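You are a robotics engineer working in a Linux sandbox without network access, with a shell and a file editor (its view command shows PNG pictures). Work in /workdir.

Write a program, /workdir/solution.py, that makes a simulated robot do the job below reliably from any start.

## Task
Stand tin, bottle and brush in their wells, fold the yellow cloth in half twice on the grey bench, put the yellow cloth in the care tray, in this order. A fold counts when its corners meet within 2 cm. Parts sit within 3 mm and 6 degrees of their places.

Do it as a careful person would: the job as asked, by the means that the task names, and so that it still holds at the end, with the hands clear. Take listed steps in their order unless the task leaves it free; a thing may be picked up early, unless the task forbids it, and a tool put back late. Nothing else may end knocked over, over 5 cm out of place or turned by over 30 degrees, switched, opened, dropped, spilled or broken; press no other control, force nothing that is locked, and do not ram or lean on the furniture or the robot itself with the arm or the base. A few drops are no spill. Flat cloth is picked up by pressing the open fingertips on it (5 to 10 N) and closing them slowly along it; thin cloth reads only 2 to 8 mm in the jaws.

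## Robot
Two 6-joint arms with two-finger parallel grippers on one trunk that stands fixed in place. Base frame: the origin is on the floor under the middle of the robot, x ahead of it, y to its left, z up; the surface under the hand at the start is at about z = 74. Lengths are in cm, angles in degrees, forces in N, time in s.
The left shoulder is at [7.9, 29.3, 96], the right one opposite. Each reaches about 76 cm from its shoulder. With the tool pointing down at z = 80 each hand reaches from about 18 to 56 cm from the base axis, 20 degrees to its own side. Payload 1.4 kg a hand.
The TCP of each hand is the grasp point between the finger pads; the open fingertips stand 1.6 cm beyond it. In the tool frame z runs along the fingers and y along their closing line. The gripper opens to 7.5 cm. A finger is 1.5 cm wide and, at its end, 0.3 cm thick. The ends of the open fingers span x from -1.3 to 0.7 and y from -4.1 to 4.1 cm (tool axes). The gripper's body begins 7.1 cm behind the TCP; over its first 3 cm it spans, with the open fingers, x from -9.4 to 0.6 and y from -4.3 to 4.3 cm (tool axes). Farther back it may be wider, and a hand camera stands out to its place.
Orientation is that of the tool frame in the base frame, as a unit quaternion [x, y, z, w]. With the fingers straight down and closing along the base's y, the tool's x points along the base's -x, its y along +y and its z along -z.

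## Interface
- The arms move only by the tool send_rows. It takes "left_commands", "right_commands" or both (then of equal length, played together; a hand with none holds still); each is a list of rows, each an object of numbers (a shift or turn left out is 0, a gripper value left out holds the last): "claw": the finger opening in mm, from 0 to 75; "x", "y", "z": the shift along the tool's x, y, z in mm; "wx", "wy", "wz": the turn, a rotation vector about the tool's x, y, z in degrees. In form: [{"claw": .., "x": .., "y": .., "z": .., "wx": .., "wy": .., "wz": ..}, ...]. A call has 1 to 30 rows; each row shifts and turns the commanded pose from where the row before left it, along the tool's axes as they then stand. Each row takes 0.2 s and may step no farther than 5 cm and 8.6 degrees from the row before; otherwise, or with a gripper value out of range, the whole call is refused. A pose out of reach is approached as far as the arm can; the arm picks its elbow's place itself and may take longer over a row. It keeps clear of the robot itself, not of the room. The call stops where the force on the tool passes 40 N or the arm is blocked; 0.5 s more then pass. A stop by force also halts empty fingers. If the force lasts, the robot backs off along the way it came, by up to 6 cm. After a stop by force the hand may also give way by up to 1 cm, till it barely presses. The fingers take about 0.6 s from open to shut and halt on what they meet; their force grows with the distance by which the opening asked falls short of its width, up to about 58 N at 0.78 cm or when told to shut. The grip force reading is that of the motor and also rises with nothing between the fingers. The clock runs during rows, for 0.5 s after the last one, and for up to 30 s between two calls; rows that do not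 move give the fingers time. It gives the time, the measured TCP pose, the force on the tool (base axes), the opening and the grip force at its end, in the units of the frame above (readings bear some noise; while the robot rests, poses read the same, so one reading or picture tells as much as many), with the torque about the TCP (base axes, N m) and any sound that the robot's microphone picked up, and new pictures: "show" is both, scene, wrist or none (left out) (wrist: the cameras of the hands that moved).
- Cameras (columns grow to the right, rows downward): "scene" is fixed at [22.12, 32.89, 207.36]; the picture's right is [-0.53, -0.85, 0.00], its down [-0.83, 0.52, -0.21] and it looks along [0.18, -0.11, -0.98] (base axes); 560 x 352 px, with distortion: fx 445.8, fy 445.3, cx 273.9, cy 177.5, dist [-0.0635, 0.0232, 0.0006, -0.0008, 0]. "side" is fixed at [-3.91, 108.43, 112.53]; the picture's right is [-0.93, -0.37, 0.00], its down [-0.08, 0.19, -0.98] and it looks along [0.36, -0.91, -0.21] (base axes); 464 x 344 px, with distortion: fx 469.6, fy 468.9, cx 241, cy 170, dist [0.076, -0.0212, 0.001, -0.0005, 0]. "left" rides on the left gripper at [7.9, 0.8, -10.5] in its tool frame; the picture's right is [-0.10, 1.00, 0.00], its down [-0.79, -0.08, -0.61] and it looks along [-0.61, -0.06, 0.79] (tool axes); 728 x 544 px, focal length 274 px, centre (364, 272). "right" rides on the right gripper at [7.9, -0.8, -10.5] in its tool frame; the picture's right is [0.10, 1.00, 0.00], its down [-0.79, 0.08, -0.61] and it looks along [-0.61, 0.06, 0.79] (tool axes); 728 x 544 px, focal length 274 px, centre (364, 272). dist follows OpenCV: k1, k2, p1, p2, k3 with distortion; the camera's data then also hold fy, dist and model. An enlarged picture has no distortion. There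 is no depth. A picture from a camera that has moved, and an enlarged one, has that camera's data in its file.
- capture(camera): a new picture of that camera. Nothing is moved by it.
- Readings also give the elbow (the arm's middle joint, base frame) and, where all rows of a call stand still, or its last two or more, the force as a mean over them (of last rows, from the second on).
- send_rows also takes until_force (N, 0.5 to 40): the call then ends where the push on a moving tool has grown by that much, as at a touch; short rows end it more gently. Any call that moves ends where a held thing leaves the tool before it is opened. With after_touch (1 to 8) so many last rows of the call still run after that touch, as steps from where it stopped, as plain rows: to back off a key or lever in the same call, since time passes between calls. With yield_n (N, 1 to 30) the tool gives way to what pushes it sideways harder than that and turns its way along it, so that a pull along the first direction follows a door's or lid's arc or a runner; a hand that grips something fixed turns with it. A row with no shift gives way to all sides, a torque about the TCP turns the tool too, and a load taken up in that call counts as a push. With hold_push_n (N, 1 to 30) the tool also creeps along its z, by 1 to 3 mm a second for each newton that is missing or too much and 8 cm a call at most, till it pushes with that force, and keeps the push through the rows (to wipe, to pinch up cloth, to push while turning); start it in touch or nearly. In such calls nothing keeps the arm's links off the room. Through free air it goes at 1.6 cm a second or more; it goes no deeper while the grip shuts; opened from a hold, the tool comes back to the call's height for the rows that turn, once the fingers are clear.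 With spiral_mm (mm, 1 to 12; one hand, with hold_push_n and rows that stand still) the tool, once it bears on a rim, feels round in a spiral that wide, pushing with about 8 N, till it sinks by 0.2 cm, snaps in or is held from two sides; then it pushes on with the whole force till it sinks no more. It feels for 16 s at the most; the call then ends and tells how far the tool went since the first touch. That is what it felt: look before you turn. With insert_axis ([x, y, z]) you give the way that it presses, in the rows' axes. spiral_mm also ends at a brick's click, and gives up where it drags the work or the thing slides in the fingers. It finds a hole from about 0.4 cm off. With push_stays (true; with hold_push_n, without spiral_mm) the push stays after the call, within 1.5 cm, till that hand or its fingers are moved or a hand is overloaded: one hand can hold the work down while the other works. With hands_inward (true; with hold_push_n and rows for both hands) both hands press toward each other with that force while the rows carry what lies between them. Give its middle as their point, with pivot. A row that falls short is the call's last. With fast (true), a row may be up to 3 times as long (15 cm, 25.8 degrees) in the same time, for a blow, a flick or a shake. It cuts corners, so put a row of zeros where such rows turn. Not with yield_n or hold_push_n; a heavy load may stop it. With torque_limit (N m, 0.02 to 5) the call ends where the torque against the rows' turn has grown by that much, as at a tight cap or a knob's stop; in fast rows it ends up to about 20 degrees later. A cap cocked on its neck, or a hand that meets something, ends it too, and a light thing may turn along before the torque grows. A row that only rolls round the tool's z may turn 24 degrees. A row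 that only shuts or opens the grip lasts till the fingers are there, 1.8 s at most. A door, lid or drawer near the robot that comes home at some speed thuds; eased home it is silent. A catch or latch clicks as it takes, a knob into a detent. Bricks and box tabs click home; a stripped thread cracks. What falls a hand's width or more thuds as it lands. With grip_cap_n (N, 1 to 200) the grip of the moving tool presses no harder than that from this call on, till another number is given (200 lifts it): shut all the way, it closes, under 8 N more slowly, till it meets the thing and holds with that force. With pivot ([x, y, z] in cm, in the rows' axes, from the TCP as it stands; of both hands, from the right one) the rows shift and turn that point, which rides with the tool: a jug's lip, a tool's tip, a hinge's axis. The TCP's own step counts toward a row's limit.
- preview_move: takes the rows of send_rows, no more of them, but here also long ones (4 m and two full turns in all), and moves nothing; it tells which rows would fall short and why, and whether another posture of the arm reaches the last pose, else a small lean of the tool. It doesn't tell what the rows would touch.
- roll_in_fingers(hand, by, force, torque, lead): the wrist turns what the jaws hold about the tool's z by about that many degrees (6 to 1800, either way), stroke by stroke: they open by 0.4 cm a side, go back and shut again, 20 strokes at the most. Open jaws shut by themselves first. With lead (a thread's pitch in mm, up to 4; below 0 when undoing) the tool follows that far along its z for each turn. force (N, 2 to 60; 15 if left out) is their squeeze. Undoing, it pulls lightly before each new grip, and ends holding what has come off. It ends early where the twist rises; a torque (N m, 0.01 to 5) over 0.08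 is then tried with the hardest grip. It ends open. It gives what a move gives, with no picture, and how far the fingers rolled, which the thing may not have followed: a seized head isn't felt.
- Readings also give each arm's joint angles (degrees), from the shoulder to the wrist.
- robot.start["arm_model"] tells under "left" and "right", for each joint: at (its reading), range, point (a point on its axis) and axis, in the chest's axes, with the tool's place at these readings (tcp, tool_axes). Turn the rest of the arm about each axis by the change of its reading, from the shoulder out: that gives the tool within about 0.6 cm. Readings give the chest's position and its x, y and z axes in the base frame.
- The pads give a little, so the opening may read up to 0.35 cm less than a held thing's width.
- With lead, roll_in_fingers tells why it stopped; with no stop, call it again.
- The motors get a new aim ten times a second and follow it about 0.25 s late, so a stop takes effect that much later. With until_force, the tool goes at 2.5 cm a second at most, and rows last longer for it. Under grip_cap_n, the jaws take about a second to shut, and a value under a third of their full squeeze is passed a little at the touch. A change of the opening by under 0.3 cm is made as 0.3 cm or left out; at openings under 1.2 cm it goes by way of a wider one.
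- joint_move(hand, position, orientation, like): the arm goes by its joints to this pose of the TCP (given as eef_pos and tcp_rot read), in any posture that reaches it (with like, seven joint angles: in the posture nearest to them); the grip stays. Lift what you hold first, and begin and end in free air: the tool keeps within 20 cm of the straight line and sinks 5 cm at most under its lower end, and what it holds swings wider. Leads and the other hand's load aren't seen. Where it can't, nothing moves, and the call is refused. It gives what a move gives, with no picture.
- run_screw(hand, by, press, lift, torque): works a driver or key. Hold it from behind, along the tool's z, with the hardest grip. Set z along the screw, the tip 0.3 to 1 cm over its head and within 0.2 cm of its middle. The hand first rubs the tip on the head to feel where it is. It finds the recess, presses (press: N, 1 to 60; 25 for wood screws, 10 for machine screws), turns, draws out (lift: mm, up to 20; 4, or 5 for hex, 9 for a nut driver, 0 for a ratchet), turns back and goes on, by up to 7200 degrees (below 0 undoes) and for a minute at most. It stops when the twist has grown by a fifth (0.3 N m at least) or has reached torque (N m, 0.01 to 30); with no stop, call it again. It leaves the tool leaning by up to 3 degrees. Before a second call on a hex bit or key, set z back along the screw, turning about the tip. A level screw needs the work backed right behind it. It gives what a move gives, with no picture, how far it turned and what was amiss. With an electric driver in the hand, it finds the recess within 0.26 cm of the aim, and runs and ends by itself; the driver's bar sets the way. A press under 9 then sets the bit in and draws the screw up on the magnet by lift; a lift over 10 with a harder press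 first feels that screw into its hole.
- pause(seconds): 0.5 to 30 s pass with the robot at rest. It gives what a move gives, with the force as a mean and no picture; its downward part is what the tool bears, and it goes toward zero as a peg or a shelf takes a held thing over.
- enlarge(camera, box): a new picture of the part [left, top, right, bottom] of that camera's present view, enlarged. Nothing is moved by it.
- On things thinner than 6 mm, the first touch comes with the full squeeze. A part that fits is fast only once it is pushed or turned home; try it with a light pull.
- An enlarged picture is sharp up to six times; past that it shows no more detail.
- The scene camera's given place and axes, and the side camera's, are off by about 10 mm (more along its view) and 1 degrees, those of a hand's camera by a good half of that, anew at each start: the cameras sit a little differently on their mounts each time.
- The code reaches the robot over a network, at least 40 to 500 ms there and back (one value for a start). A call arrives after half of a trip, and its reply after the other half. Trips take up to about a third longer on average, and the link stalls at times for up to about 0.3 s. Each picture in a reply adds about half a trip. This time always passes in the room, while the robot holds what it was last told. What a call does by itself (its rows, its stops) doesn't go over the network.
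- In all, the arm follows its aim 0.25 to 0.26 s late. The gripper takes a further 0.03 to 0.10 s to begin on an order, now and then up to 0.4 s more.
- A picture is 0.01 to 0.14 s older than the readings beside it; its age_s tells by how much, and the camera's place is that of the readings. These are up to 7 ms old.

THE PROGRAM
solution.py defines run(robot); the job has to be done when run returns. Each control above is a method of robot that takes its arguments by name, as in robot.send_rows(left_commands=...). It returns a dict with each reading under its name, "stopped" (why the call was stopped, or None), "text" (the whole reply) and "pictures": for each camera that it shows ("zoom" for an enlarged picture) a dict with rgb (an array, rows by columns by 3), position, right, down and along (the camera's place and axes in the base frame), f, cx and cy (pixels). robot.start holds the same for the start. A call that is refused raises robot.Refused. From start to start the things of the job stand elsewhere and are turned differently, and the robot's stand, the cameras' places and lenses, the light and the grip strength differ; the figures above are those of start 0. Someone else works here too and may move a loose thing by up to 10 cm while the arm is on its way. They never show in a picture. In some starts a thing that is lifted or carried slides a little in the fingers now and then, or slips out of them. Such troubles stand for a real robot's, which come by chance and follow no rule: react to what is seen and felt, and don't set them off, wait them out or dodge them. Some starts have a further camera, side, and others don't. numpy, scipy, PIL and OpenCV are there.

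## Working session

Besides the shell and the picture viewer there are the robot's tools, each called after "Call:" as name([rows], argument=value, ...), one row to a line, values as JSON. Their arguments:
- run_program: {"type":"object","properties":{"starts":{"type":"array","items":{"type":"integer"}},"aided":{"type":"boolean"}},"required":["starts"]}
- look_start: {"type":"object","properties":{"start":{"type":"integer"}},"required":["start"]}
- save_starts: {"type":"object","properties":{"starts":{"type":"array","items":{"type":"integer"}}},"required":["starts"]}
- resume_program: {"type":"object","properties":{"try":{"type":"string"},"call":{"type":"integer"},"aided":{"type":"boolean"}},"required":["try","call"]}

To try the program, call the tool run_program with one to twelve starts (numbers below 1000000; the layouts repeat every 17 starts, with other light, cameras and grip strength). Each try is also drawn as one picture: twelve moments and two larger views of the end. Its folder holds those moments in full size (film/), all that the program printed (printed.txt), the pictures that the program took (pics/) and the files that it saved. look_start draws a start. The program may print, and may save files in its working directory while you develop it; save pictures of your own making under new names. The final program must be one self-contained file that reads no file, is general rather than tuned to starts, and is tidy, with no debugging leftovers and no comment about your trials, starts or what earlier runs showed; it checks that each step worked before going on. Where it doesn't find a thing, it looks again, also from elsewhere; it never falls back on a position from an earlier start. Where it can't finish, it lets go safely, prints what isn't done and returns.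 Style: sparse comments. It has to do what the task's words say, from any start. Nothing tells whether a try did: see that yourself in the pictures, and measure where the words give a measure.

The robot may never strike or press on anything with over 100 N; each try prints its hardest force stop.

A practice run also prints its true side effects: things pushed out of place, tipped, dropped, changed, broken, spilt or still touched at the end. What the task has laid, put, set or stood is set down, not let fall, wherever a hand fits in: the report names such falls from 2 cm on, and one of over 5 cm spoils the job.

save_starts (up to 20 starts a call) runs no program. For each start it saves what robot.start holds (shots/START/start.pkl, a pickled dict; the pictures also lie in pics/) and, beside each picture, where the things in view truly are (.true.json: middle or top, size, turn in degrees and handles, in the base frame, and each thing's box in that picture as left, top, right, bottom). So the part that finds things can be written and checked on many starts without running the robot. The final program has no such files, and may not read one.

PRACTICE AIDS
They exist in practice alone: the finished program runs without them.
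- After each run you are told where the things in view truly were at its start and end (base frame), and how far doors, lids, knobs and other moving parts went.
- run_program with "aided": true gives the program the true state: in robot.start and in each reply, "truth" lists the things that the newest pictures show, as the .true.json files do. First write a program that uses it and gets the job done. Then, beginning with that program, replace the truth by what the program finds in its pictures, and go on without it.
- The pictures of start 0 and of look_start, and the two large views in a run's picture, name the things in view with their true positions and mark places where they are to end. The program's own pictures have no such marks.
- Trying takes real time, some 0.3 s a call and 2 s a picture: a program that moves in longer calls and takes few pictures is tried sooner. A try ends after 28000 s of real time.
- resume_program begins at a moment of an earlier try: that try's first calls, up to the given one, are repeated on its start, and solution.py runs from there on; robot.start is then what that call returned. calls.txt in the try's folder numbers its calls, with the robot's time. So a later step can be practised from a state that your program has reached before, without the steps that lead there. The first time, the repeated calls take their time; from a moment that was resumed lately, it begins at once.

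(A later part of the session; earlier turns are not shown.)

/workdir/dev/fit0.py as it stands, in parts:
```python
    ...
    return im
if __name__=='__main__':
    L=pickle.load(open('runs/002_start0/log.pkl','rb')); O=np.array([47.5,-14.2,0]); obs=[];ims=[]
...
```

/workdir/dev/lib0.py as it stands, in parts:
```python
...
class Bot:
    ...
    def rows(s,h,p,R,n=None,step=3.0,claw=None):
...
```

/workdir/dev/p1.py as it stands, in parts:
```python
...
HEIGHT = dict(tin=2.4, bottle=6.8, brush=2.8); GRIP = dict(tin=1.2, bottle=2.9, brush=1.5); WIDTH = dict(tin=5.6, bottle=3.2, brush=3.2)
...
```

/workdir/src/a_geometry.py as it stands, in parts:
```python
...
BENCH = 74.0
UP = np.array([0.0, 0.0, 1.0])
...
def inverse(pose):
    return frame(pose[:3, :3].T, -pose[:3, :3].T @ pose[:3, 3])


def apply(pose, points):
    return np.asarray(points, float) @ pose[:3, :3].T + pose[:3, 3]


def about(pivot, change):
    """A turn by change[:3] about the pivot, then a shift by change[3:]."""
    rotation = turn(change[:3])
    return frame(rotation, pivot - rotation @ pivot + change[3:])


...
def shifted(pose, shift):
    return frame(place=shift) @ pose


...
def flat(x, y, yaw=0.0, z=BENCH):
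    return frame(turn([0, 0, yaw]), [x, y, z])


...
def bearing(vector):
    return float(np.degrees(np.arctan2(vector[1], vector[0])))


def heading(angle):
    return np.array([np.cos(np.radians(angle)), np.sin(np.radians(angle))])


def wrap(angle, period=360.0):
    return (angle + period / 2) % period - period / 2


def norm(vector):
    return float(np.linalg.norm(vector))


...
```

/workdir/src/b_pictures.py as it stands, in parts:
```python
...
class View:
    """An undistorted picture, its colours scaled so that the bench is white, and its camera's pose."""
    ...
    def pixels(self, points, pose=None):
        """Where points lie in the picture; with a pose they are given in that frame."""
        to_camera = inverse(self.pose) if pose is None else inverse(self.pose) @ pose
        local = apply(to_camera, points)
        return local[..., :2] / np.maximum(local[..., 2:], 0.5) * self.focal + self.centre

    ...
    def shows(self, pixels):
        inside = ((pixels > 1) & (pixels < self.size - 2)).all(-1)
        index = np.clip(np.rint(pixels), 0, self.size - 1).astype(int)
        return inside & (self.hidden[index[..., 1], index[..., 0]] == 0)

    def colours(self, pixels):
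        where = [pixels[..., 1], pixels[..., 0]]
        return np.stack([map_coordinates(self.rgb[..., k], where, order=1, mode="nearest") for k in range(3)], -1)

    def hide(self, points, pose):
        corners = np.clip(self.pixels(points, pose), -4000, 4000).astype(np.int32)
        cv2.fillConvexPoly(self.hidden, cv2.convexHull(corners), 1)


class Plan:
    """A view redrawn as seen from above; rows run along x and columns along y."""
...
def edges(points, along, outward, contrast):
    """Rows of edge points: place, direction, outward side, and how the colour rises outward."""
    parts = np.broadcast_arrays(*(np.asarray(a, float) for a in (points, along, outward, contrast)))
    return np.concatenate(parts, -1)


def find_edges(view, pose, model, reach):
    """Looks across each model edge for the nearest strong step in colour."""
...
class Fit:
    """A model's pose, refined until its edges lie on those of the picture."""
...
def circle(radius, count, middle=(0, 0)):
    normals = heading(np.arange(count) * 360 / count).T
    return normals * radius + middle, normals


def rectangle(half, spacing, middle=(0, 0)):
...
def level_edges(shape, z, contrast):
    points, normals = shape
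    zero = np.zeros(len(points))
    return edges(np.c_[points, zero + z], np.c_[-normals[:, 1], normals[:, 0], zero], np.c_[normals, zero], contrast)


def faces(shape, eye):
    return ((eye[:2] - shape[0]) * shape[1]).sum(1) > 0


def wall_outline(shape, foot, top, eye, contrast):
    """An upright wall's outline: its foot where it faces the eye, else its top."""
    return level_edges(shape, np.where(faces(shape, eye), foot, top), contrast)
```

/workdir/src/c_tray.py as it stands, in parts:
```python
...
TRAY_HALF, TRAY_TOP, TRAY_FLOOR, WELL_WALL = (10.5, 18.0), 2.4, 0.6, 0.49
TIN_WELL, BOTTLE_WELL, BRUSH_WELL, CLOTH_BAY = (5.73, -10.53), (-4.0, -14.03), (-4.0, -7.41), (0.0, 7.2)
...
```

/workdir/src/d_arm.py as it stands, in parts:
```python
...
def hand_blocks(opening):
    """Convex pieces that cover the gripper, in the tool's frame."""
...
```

View /workdir/t.png

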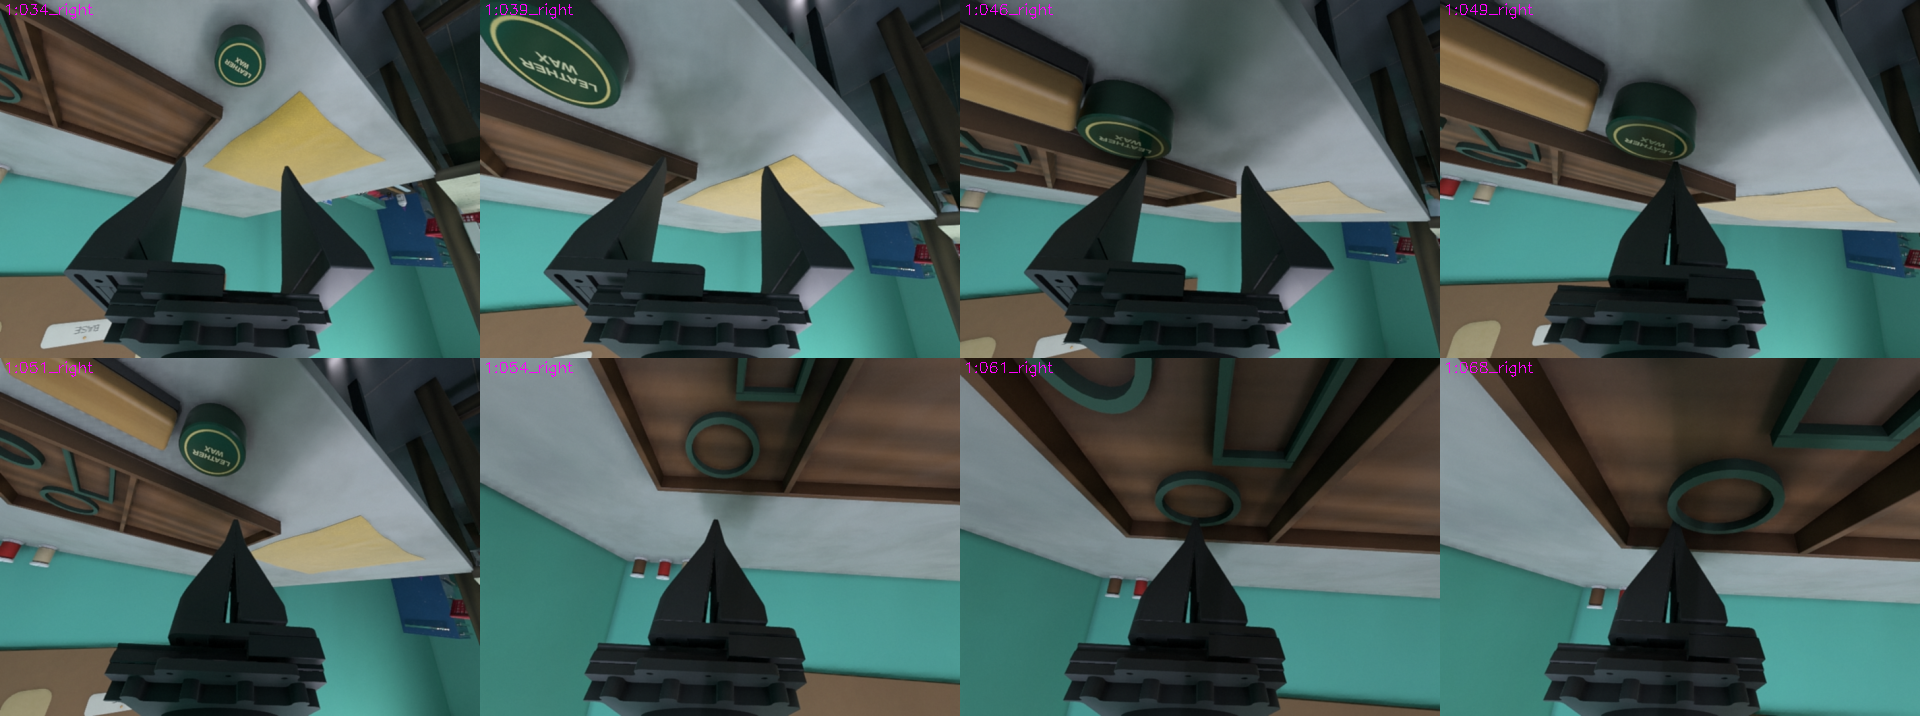

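```bash
cd /workdir; cat > dev/ld.py <<'E'
import sys, glob, json, pickle, cv2, numpy as np
from PIL import Image
exec(''.join(open(f).read() for f in sorted(glob.glob('/workdir/src/*.py'))))
np.set_printoptions(precision=2, suppress=True, linewidth=200)
def load(run, s):
    d = f'/workdir/runs/{run}_start{s}'; S = pickle.load(open(d + '/shots.pkl', 'rb'))
    zs = sorted(glob.glob(d + '/pics/*_zoom.png')); rs = sorted(glob.glob(d + '/pics/*_right.png'))
    wr = [x for x in S if x['tag'] != 'overview']; rs = rs[len(rs) - len(wr):]
    for x, f in list(zip(wr, rs)) + list(zip([x for x in S if x['tag'] == 'overview'], zs)):
        j = json.load(open(f[:-3] + 'json')); j['rgb'] = np.array(Image.open(f).convert('RGB')); x['pic'] = j; x['file'] = f
    return S
def view_of(x):
    v = View(x['pic'], x['cam'])
    if 'tool' in x:
        for b in hand_blocks(x['opening']): v.hide(b, x['tool'])
    return v
NAMES = dict(tin='green wax tin', bottle='leather cream bottle', brush='wooden polishing brush'); HEIGHT = dict(tin=2.4, bottle=6.8, brush=2.8)
def true_part(x, name):
    t = x['truth'][NAMES[name]]; c = apply(x['TW'], t['centre'])
    return flat(c[0], c[1], t['yaw'] + 90 + bearing(x['TW'][:3, 0]), c[2] - HEIGHT[name] / 2)
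def sheet(ims, cols, f='/workdir/t.png'):
    ims = list(ims); ims += [ims[0] * 0] * (-len(ims) % cols)
    cv2.imwrite(f, np.vstack([np.hstack(ims[i:i + cols]) for i in range(0, len(ims), cols)])[..., ::-1])
E
cat > dev/t19.py <<'E'
exec(open('dev/ld.py').read())
ims=[]
for s in (0,16):
    S=load('023',s)
    for name in NAMES:
        for tag in ('near','gripped','hover','down','after'):
            x=[x for x in S if x['tag']==name+' '+tag][-1]
            ims.append(cv2.resize(np.clip(x['pic']['rgb'][0:330,144:584]*1.3,0,255).astype(np.uint8),(400,300)))
sheet(ims,5)
E
python3 dev/t19.py
```

```text
(no output)
```

View /workdir/t.png

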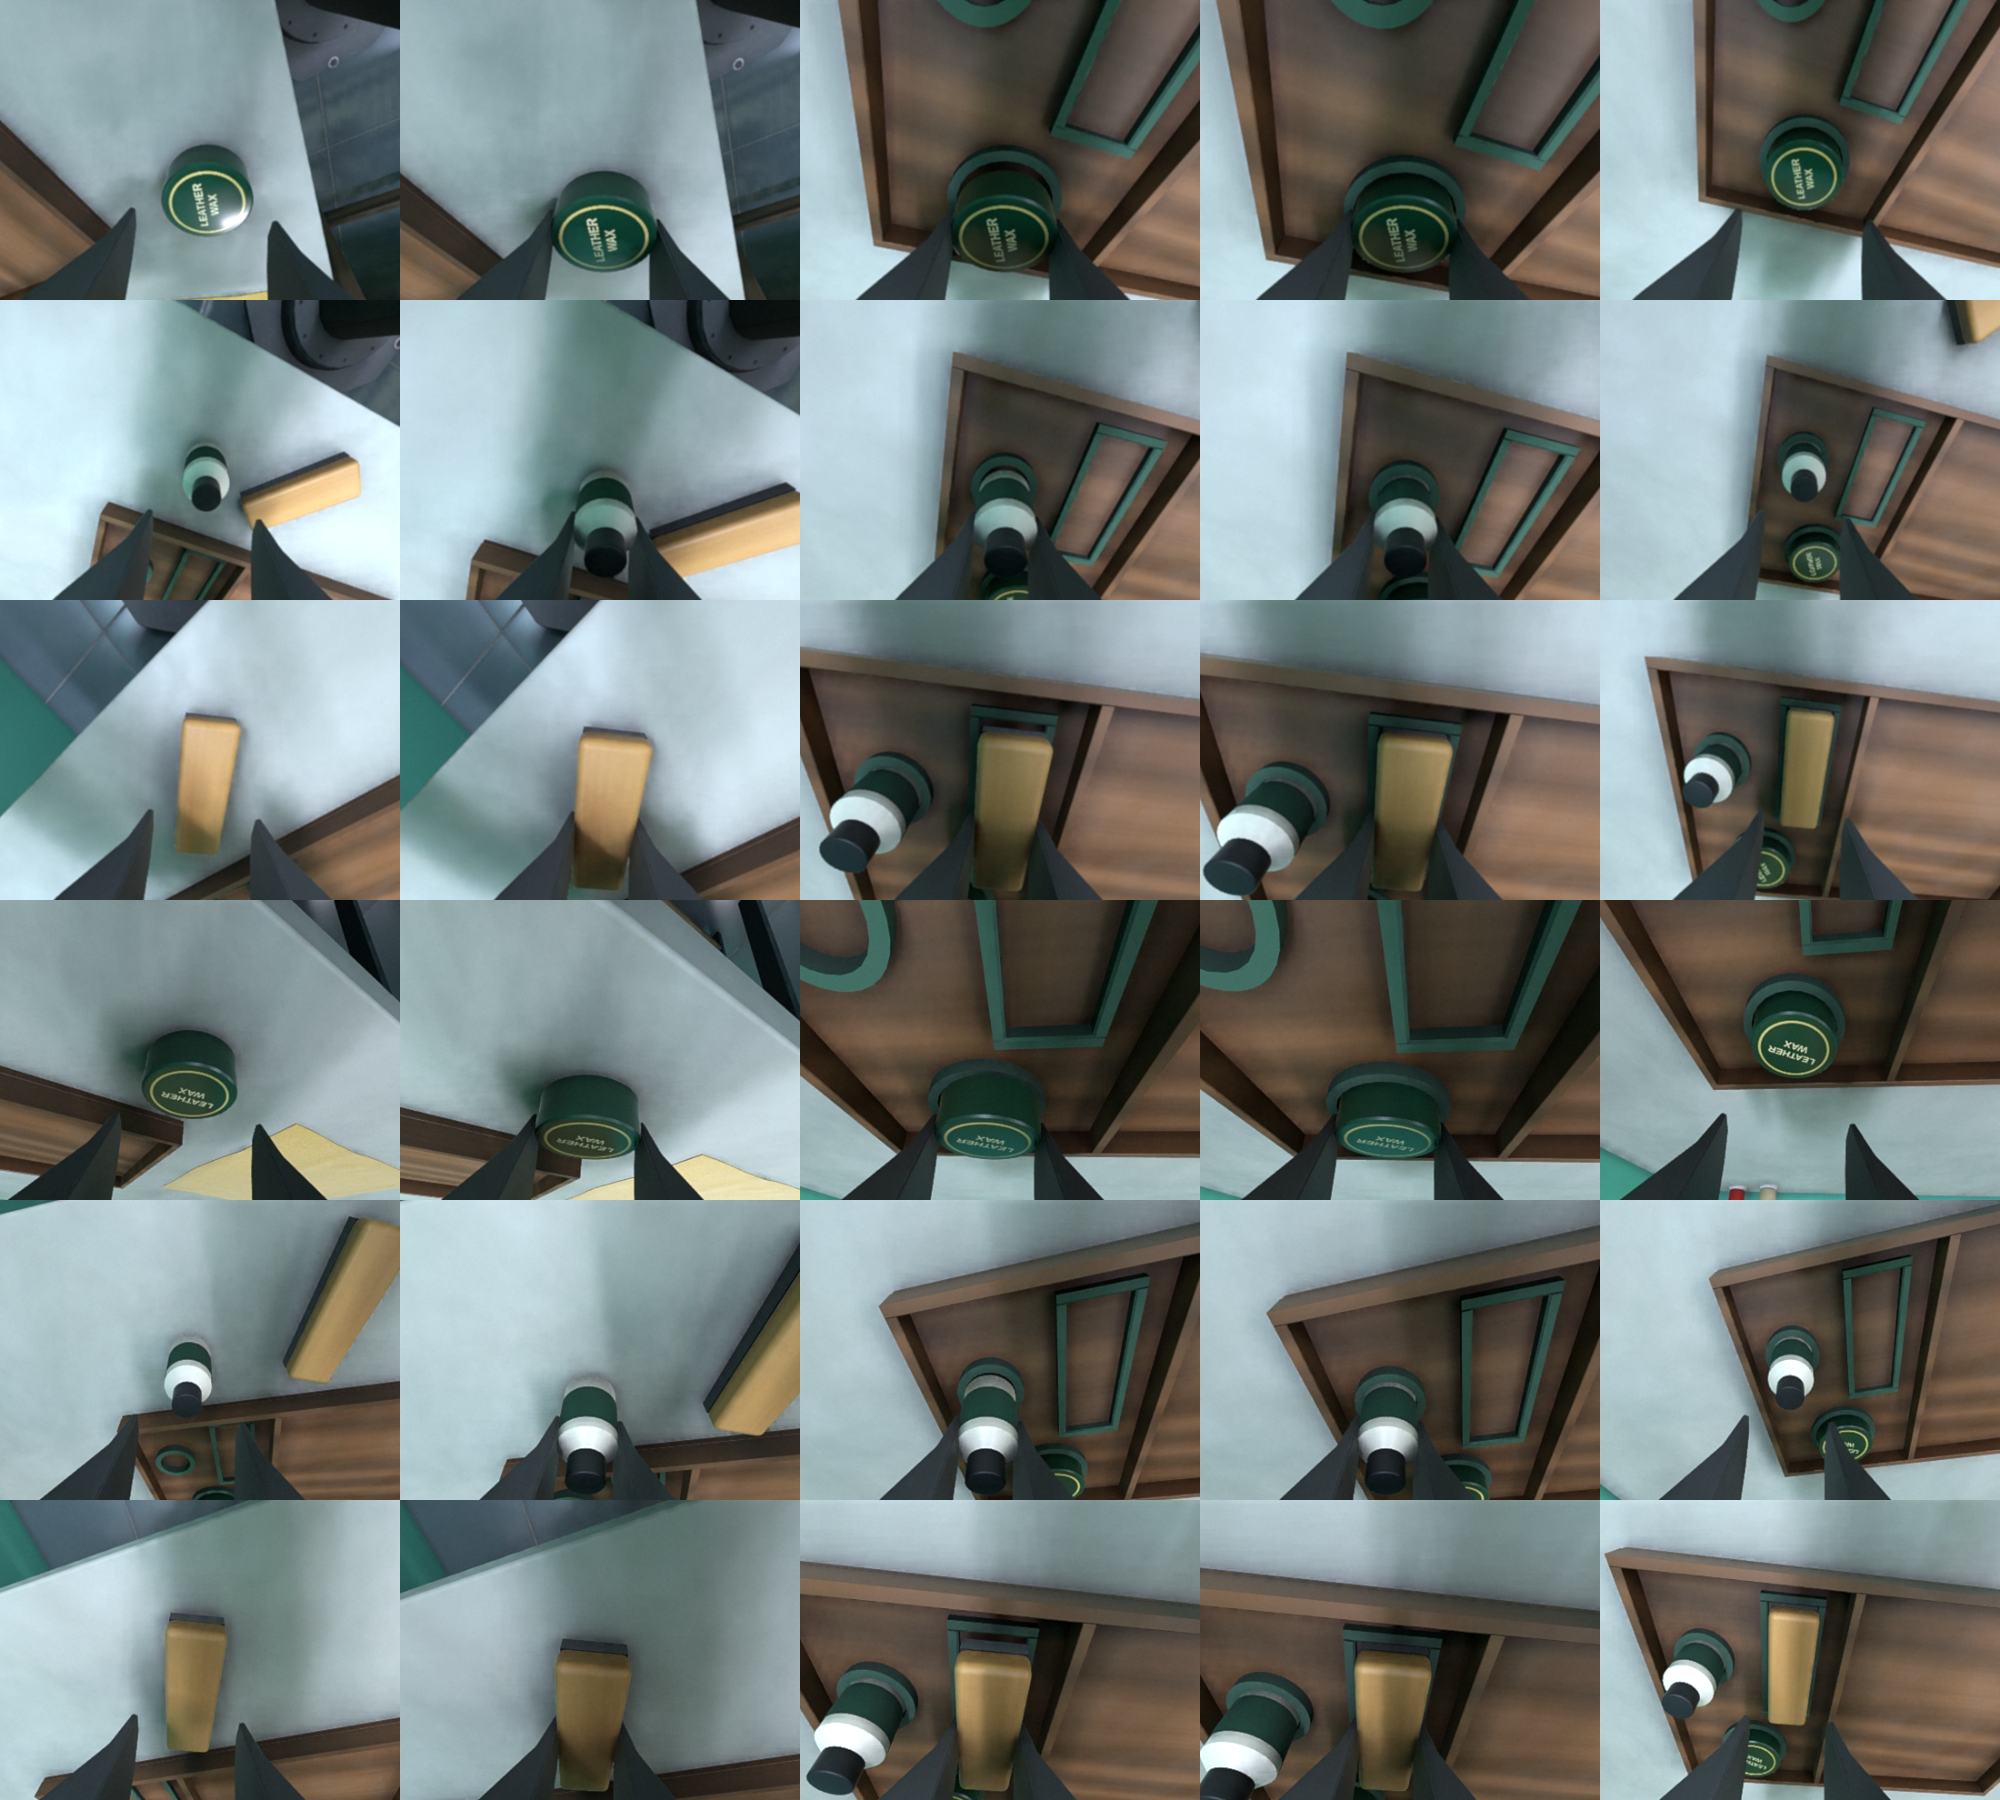

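```bash
cd /workdir; cat > dev/t20.py <<'E'
exec(open('dev/ld.py').read())
RED, UNTAN = (0.8, 0, 0), (-0.7, 0, 0.7)
def ring(radius, z, eye, side, contrast, count=36):
    shape = circle(radius, count); rows = level_edges(shape, z, contrast)
    return rows if side == 0 else rows[faces(shape, eye) == (side > 0)]
def flanks(radius, low, high, eye, count=5):
    spread = np.degrees(np.arccos(min(radius / norm(eye[:2]), 1)))
    out = np.c_[heading(bearing(eye) + np.array([-spread, spread])).T, [0, 0]]
    return np.concatenate([edges(radius * o + np.linspace(low, high, count)[:, None] * UP, UP, o, RED) for o in out])
def tin_edges(eye, p):
    return [ring(p[0], p[2], eye, 0, RED), ring(p[1], p[2], eye, 0, np.negative(RED)), ring(p[3], p[4], eye, 1, RED), ring(p[5], p[6], eye, -1, RED), flanks(p[7], 0.4, 2.0, eye, 4)]
def bottle_edges(eye, p):
    return [ring(p[0], p[1], eye, 1, RED), ring(p[0], p[2], eye, 1, np.negative(RED)), flanks(p[0], 1.5, 3.5, eye), ring(p[3], p[4], eye, 1, RED, 24), ring(p[3], p[5], eye, -1, RED, 24), flanks(p[3], 5.7, 6.5, eye, 3)]
def brush_edges(eye, p):
    wood, hair = rectangle((p[0], p[1]), 0.45), rectangle((p[4], p[5]), 0.6)
    return [wall_outline(wood, p[2], p[3], eye, UNTAN), level_edges(hair, 0, RED)[faces(hair, eye)]]
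M = dict(tin=(tin_edges, [2.2, 2.36, 2.4, 2.75, 0.05, 2.75, 2.3, 2.8], [.3, .3, .02, .1, .1, .1, .1, .03]), bottle=(bottle_edges, [1.6, 1.1, 3.8, 1.0, 5.4, 6.8], [.03, .5, .5, .2, .5, .03]), brush=(brush_edges, [4.45, 1.56, 1.5, 2.7, 4.3, 1.4], [.1, .1, .5, .1, .3, .3]))
if __name__ == '__main__':
  D = [x for s in (0, 2, 9, 13, 16) for x in load('023', s)]
  ims = []
  for name, (f, p, sd) in M.items():
    p0 = np.array(p, float); p = p0.copy()
    X = [x for x in D if x['tag'] in [name + ' ' + t for t in ('high', 'near', 'around', 'gripped', 'lifted', 'over')]]
    V = [view_of(x) for x in X]; G = [true_part(x, name) for x in X]; ch = [np.zeros(6) for x in X]; doubt = np.array([1, 1, 2, .3, .3, .12])
    for reach in (10, 7, 5, 3, 3, 2):
        obs = []
        for i, (v, g) in enumerate(zip(V, G)):
            pose = g @ about(np.zeros(3), ch[i]); eye = apply(inverse(pose), v.pose[:3, 3]); m = np.concatenate(f(eye, p))
            found, normal, use, seen = find_edges(v, pose, m, reach if name != 'tin' else min(reach, 5))
            J = []
            for k in range(len(p)):
                m2 = np.concatenate(f(eye, p + 1e-4 * np.eye(len(p))[k])); J.append((m2[:, :3] - m[:, :3]) / 1e-4 if len(m2) == len(m) else 0 * m[:, :3])
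            obs.append((m[use, :3], np.array(J)[:, use], found[use], normal[use]))
        def res(z):
            dp = z[:len(p)]; out = [(p + dp - p0) / sd]
            for i, (pts, J, found, normal) in enumerate(obs):
                c = z[len(p) + 6 * i:][:6]
                out += [((V[i].pixels(pts + np.tensordot(dp, J, 1), G[i] @ about(np.zeros(3), c)) - found) * normal).sum(1) / 1.5, c / doubt]
            return np.concatenate(out)
        r = least_squares(res, np.r_[0 * p, np.ravel(ch)], loss='cauchy', f_scale=reach / 5, max_nfev=5); p = p + r.x[:len(p)]; ch = list(r.x[len(p):].reshape(-1, 6))
    print(name, p, 'mean', np.mean(ch, 0), 'sd', np.std(ch, 0), np.median(np.abs(r.fun)) * 1.5)
    for i in (0, 1, 3, 5, len(X) - 4):
        pose = G[i] @ about(np.zeros(3), ch[i]); px = V[i].pixels(np.concatenate(f(apply(inverse(pose), V[i].pose[:3, 3]), p))[:, :3], pose); c = px.mean(0); h = np.ptp(px, axis=0).max() * 0.6; k = 200 / h
        im = cv2.warpAffine(np.clip(V[i].rgb * 260, 0, 255).astype(np.uint8), np.array([[k, 0, 200 - k * c[0]], [0, k, 200 - k * c[1]]]), (400, 400), flags=cv2.INTER_CUBIC)
        for q in (px - c) * k + 200: cv2.circle(im, tuple(np.rint(q).astype(int)), 1, (255, 0, 255), -1)
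        ims.append(im)
  sheet(ims, 5)
E
time python3 dev/t20.py
```

```text
tin [2.14 2.33 2.4  2.73 0.08 2.77 2.31 2.74] mean [ 0.21 -0.12 -0.   -0.06  0.07  0.02] sd [0.68 0.92 0.   0.11 0.09 0.08] 0.17271107383690426
bottle [1.64 1.35 3.89 0.92 5.34 6.7 ] mean [ 0.02 -0.06  0.   -0.06 -0.08 -0.01] sd [0.14 0.14 0.   0.06 0.11 0.07] 0.12865629948021157
brush [4.39 1.55 1.14 2.63 4.36 1.4 ] mean [ 0.   -0.04  0.07  0.09  0.02 -0.01] sd [0.06 0.15 0.33 0.1  0.07 0.06] 0.13899538530905242
real	0m33.675s
user	0m42.612s
sys	0m0.482s
```

View /workdir/t.png

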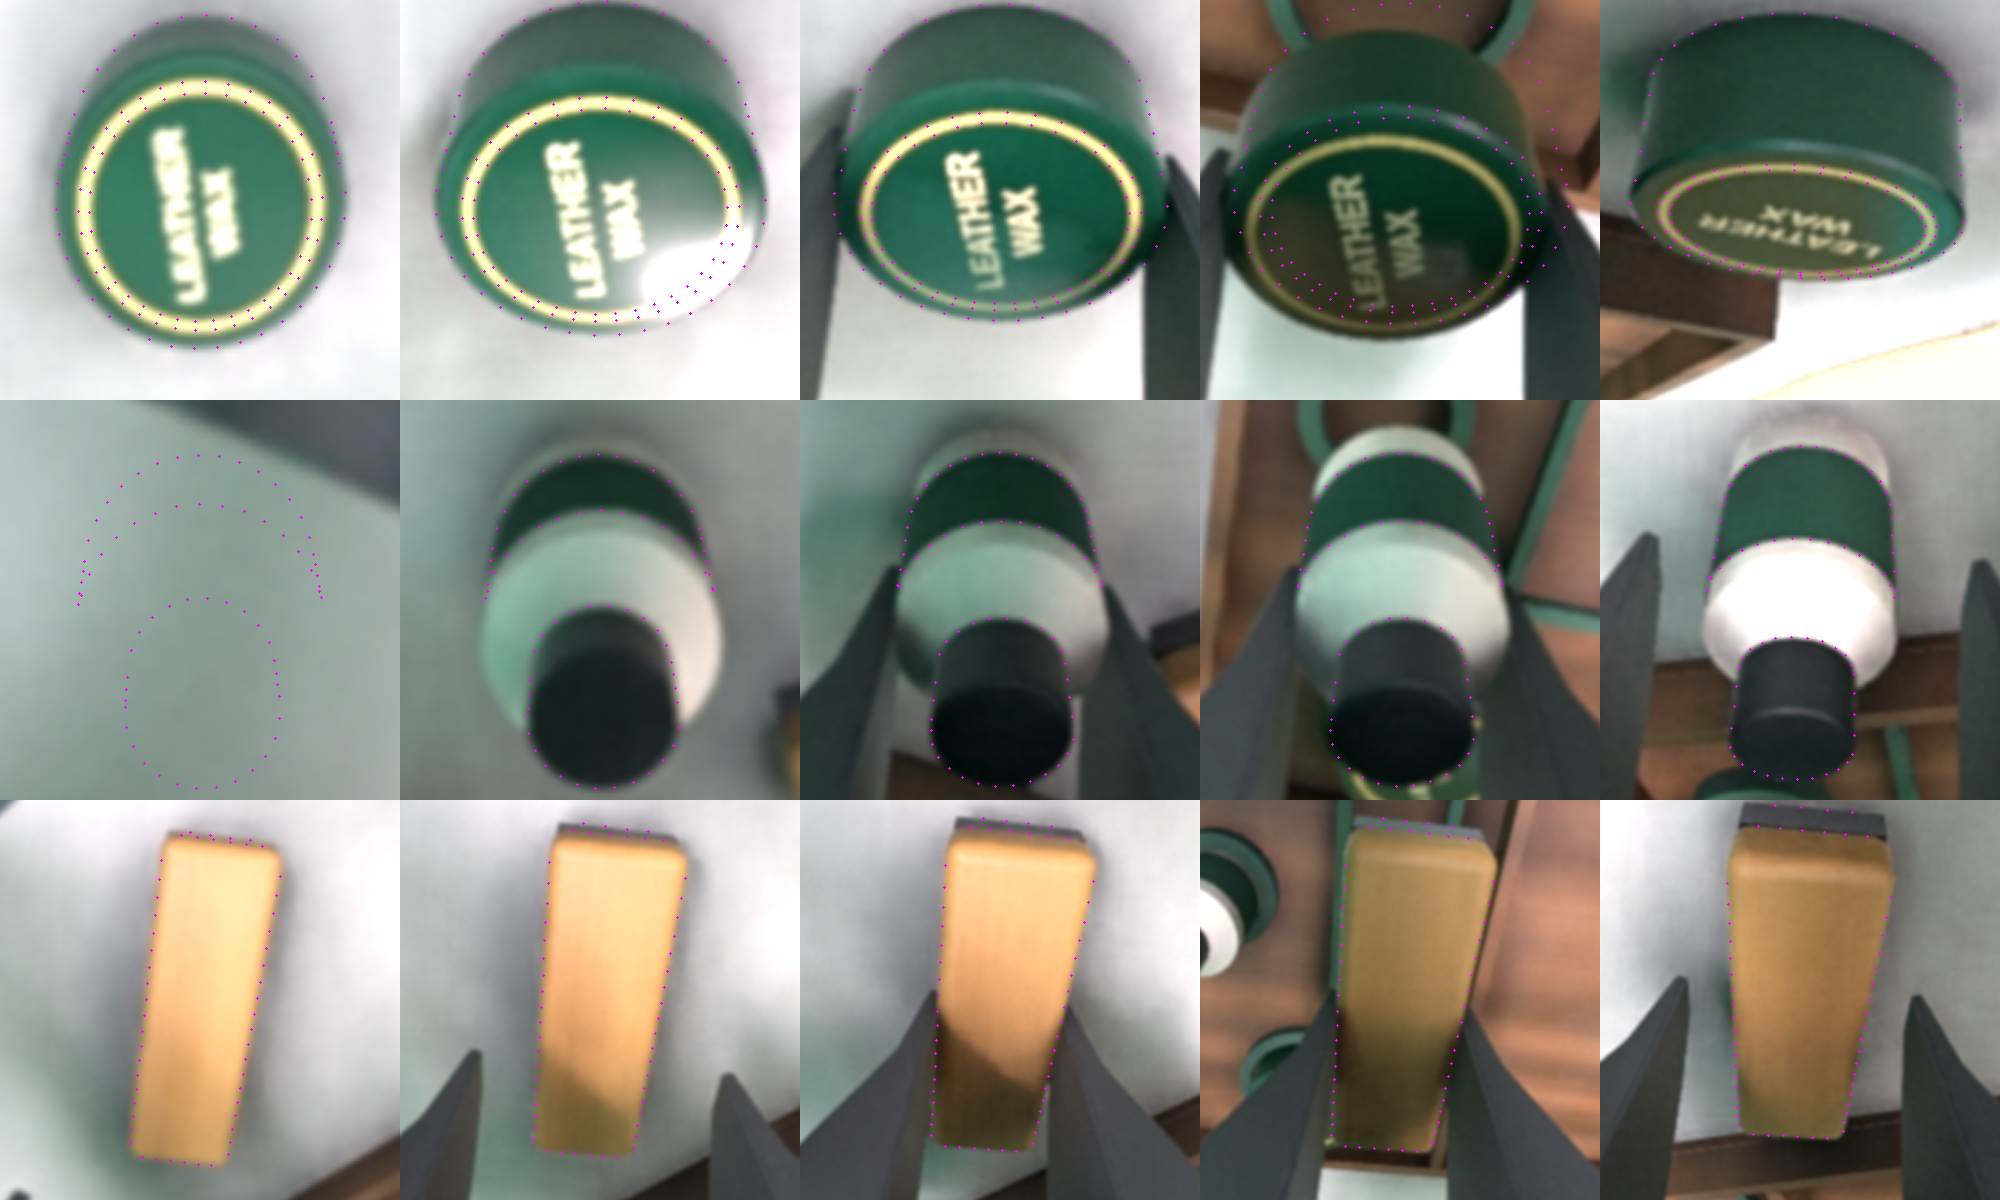

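```bash
cd /workdir; git init -q 2>/dev/null; cat > .gitignore <<'E'
runs/
shots/
pics/
*.png
*.pkl
__pycache__
E
git add -A >/dev/null 2>&1; git -c user.name=me -c user.email=me@x commit -qm "before parts" 2>&1 | tail -1
git mv src/f_cloth.py src/h_cloth.py 2>/dev/null || mv src/f_cloth.py src/h_cloth.py
cat > src/f_parts.py <<'E'
# ---------------------------------------------------------------- seeing the parts

TO_LIGHT, TO_DARK, OFF_WOOD = (0.8, 0.0, 0.0), (-0.8, 0.0, 0.0), (-0.7, 0.0, 0.7)


def ring(radius, z, eye, side, contrast, count=36):
    """A level circle's edges: those that face the eye (side 1), the others (-1) or all (0)."""
    shape = circle(radius, count)
    rows = level_edges(shape, z, contrast)
    return rows[faces(shape, eye) == (side > 0)] if side else rows


def flanks(radius, low, high, eye):
    spread = np.degrees(np.arccos(radius / max(norm(eye[:2]), radius)))
    outward = np.repeat(np.c_[heading(bearing(eye) + np.array([-spread, spread])).T, [0, 0]], 4, axis=0)
    return edges(radius * outward + np.tile(np.linspace(low, high, 4), 2)[:, None] * UP, UP, outward, TO_LIGHT)


def tin_edges(eye):
    return np.concatenate([ring(2.14, 2.4, eye, 0, TO_LIGHT), ring(2.33, 2.4, eye, 0, TO_DARK),
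                           ring(2.73, 0.08, eye, 1, TO_LIGHT), ring(2.77, 2.31, eye, -1, TO_LIGHT),
                           flanks(2.74, 0.4, 2.0, eye)])


def bottle_edges(eye):
    return np.concatenate([ring(1.64, 1.35, eye, 1, TO_LIGHT), ring(1.64, 3.89, eye, 1, TO_DARK),
                           ring(0.92, 5.34, eye, 1, TO_LIGHT, 24), ring(0.92, 6.7, eye, -1, TO_LIGHT, 24),
                           flanks(1.64, 1.5, 3.5, eye), flanks(0.92, 5.7, 6.5, eye)])


def brush_edges(eye):
    bristles = rectangle((4.36, 1.4), 0.6)
    return np.concatenate([wall_outline(rectangle((4.39, 1.55), 0.45), 1.14, 2.63, eye, OFF_WOOD),
                           level_edges(bristles, 0, TO_LIGHT)[faces(bristles, eye)]])


def is_dark(rgb):
    return rgb.max(-1) < 0.55


def is_wood(rgb):
    red, green, blue = np.moveaxis(rgb, -1, 0)
    return (red > 1.1 * green) & (blue < 0.75 * green)


class Part:
    """A thing that goes in a well. Its frame lies in the middle of its underside, with x along it."""

    def __init__(self, name, size, grip, well, rim, edges_from, has_colour):
        self.name, (self.length, self.width, self.height), self.grip = name, size, grip
        self.seat, self.depth = flat(*well, 0, TRAY_FLOOR), rim - TRAY_FLOOR
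        self.edges_from, self.has_colour = edges_from, has_colour
        self.round = self.length == self.width
        self.pose = None

    def hull(self):
        outline = (circle(self.width / 2, 16) if self.round else rectangle((self.length / 2, self.width / 2), 0.8))[0]
        return np.concatenate([np.c_[outline, np.full(len(outline), z)] for z in (0, self.height)])

    def merit(self, view, pose):
        points, _, outward, contrast = np.split(self.edges_from(apply(inverse(pose), view.pose[:3, 3])), 4, axis=1)
        inner, outer = (view.pixels(points + side * outward, pose) for side in (-0.3, 0.3))
        step = ((view.colours(outer) - view.colours(inner)) * contrast).sum(1)
        return np.mean(np.clip(step, -0.05, 0.2) * view.shows(inner) * view.shows(outer))

    def fit(self, view, guesses, doubt, share=0.6):
        """The best of the fits from these guesses, or None."""
        scale = np.clip(view.focal / norm(guesses[0][:3, 3] - view.pose[:3, 3]) / 18, 0.5, 1.0)
        reaches, middle = [int(scale * reach + 1) for reach in (8, 5, 3, 2, 2)], self.height / 2 * UP
        best = max((Fit(view, guess, self.edges_from, doubt, reaches, middle) for guess in guesses), key=lambda fit: fit.hits)
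        return best.pose if best.share > share and best.hits > 25 else None

    def search(self, view, middle, radius, level=BENCH):
        """The pose of the part, standing at this level near a place, or None."""
        plan = Plan(view, middle[:2] - radius, middle[:2] + radius, level + self.height, 0.5)
        coloured = (self.has_colour(plan.rgb) & plan.seen).astype(np.float32)
        size = int(1.3 * self.width) | 1
        crowd = cv2.blur(coloured, (size, size)) > 0.4
        pale = cv2.blur(((plan.rgb.min(-1) > 0.55) & plan.seen).astype(np.float32), (21, 21)) > 0.25
        places = plan.places[crowd & (pale | (level > BENCH))]
        yaws = [0] if self.round else range(0, 180, 30)
        if len(places) == 0:
            return None
        poses = [flat(*place, yaw, level) for place in places[::1 + len(places) * len(yaws) // 3000] for yaw in yaws]
        merits, guesses = np.array([self.merit(view, pose) for pose in poses]), []
        for index in np.argsort(-merits)[:4]:
            nearby = [poses[index] @ flat(x, y, yaw, 0) for x, y in np.mgrid[-0.6:0.7:0.3, -0.6:0.7:0.3].reshape(2, -1).T
                      for yaw in ([0] if self.round else (-12, -6, 0, 6, 12))]
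            guesses.append(max(nearby, key=lambda pose: self.merit(view, pose)))
        return self.fit(view, guesses, [1, 1, 8, 0.6, 0.6, 0.15])

    def seen_near(self, view, guess, tilt=5.0):
        """The pose of the part where it is within a centimetre of the guess, or None."""
        steps = [(0, 0, 0), (0.5, 0, 0), (-0.5, 0, 0), (0, 0.5, 0), (0, -0.5, 0), (0, 0, 0.5), (0, 0, -0.5)]
        return self.fit(view, [shifted(guess, step) for step in steps], [tilt, tilt, 3, 0.4, 0.4, 0.3], 0.5)


def make_parts():
    return [Part("tin", (5.6, 5.6, 2.4), 1.15, TIN_WELL, 1.33, tin_edges, is_dark),
            Part("bottle", (3.2, 3.2, 6.8), 2.6, BOTTLE_WELL, 1.5, bottle_edges, is_dark),
            Part("brush", (9.0, 3.2, 2.8), 1.3, BRUSH_WELL, 1.3, brush_edges, is_wood)]


E
cat > dev/t21.py <<'E'
exec(open('dev/ld.py').read())
import time
P = make_parts()
for s in (0, 2, 9, 13, 16):
    S = load('023', s)
    for x in S:
        if not any(x['tag'].endswith(t) for t in ('overview', 'high', 'near')): continue
        v = view_of(x); out = []
        for p in P:
            g = true_part(x, p.name)
            if g[2, 3] > 74.3 or not v.shows(v.pixels(p.hull(), g)).mean() > 0.7: continue
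            t = time.time(); f = p.search(v, x['tray'][:3, 3] + [-18, 0, 0], 32)
            out.append('%s %s %.1fs' % (p.name, None if f is None else np.r_[f[:3, 3] - g[:3, 3], 0 if p.round else wrap(bearing(f[:3, 0]) - bearing(g[:3, 0]), 180)].round(1), time.time() - t))
        print(s, x['tag'], *out)
E
python3 dev/t21.py | sed 's/  */ /g'
```

```text
bash: line 143: git: command not found
0 overview tin None 0.7s bottle [-0. -0.1 0. 0. ] 0.7s brush None 1.5s
0 tin high tin [-0.1 0.2 0. 0. ] 0.4s
0 tin near tin [-0.1 0.3 0.1 0. ] 0.2s
0 bottle high bottle None 0.4s brush [7.9 2.4 0. 2.7] 0.5s
0 bottle near bottle [-0.2 0. -0. 0. ] 0.3s brush None 1.1s
0 brush high brush [-0.2 0.1 0. 0. ] 0.8s
0 brush near brush [-0.1 0. -0.1 -0.1] 0.6s
2 overview tin [-0.4 0.2 0. 0. ] 0.7s bottle None 0.7s brush None 1.1s
2 tin high tin [ 0. -0. -0. 0.] 0.4s
2 tin near tin [-0.1 -0. -0. 0. ] 0.4s
2 bottle high bottle [-0. -0.1 -0. 0. ] 0.5s brush [ 0. -0. -0.1 0.2] 1.1s
2 bottle near bottle [-0.1 -0.1 -0. 0. ] 0.4s brush [-0.1 0. -0.1 0.3] 0.9s
2 brush high brush [-0. -0.1 -0.1 0.5] 0.8s
2 brush near brush [-0.1 -0.1 -0. 0.2] 0.6s
9 overview tin [-0.3 0.3 0. 0. ] 0.7s bottle [-0.3 0.1 0. 0. ] 0.6s brush None 1.1s
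9 tin high tin [ 0. 0.1 -0. 0. ] 0.6s brush None 1.4s
9 tin near tin [-0.1 0.1 -0. 0. ] 0.4s brush [ 0.1 0.1 -0.2 -0.1] 0.8s
9 bottle high bottle [ 0. -0.3 -0. 0. ] 0.4s brush None 1.4s
9 bottle near bottle [-0.1 -0.2 0. 0. ] 0.2s brush None 0.8s
9 brush high brush [ 0. -0.1 -0. 0.1] 0.8s
9 brush near brush [-0.1 -0.2 0. -0. ] 0.6s
13 overview tin None 0.6s bottle [ 0. -0.3 0. 0. ] 0.6s brush [-0.1 -0.2 0. -0.2] 1.2s
13 tin high tin [-0. 0.1 -0. 0. ] 0.4s brush [-0. 0.2 -0. -0.4] 1.2s
13 tin near tin [ 0. 0.1 -0. 0. ] 0.2s
13 bottle high bottle [ 0.1 -0.2 -0. 0. ] 0.3s brush [ 0. -0.2 -0. -0.3] 1.3s
13 bottle near bottle [-0. -0.1 0. 0. ] 0.2s brush [-0.1 -0. -0. -0.3] 1.0s
13 brush high brush [ 0. 0. -0. 0.] 1.0s
13 brush near brush [-0. -0. 0. -0.2] 0.6s
16 overview tin None 0.5s bottle [-0.1 -0.3 0. 0. ] 0.5s brush None 1.1s
16 tin high tin [-0.2 -0.1 -0. 0. ] 0.4s
16 tin near tin [-0.1 -0. -0. 0. ] 0.4s
16 bottle high bottle [ 0. -0.1 0. 0. ] 0.4s brush [-0. -0.1 -0. 0.1] 1.4s
16 bottle near bottle [ 0. -0.1 0. 0. ] 0.2s brush [-0. 0. -0.1 0. ] 1.4s
16 brush high brush [-0. 0.1 -0. 0.2] 1.3s
16 brush near brush [-0. 0.1 -0. 0.5] 0.9s
```

```bash
cd /workdir; grep -A6 '^PART bottle' runs/023_start0/dbg.txt | cut -c1-200; cat > dev/t22.py <<'E'
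exec(open('dev/ld.py').read())
P = make_parts(); ims=[]
for s,tag in ((0,'bottle high'),(0,'bottle near'),(9,'tin high'),(9,'bottle high'),(0,'overview'),(16,'overview')):
    x=[x for x in load('023',s) if x['tag']==tag][0]; v=view_of(x); im=np.clip(v.rgb*200,0,255).astype(np.uint8)
    for p in P:
        g=true_part(x,p.name)
        for q in v.pixels(p.hull(),g): cv2.circle(im,tuple(np.rint(q).astype(int)),1,(255,0,255),-1)
        if p.name=='brush': print(s,tag,v.colours(v.pixels(np.array([[0,0,2.8],[2,0,2.8]]),g)).ravel())
    ims.append(cv2.resize(im,(640,478)))
sheet(ims,3)
E
python3 dev/t22.py
```

```text
PART bottle lean 0 yaw 17 7 True True
  #69 joint_move t=74.8 real=2.1 {'hand': 'right'} r p=[30.56, -25.8, 92.62] F=[1.1, -0.4, 1.0] T=[-0.03, -0.01, -0.01] w=6.84 g=0 
  #70 send_rows t=75.8 real=1.1 {'right_commands': 2} r p=[30.22, -25.85, 92.62] F=[-2.0, -0.4, -1.7] T=[0.04, -0.03, -0.02] w=6.84 g=0 
  #71 capture t=75.8 real=1.2 {'camera': 'right'} 
  #72 send_rows t=78.3 real=3.6 {'right_commands': 9} r p=[30.12, -25.7, 84.6] F=[-0.9, -0.7, 1.8] T=[0.01, 0.03, -0.02] w=5.64 g=0 
  #73 send_rows t=79.4 real=2.0 {'right_commands': 3} r p=[30.16, -25.72, 84.57] F=[0.8, 0.1, -1.3] T=[0.06, 0.05, -0.03] w=5.64 g=0 
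  #74 send_rows t=80.6 real=1.3 {'right_commands': 3} r p=[30.21, -25.86, 84.64] F=[0.0, 0.5, -2.1] T=[-0.01, -0.03, 0.0] w=5.64 g=0 
0 bottle high [1.02 1.   1.02 0.45 0.46 0.47]
0 bottle near [1.19 0.89 0.62 1.22 0.92 0.65]
9 tin high [1.07 0.81 0.53 1.1  0.83 0.55]
9 bottle high [1.   0.76 0.52 1.01 0.76 0.52]
0 overview [1.23 0.94 0.69 1.24 0.96 0.72]
16 overview [1.15 0.9  0.7  1.17 0.92 0.7 ]
```

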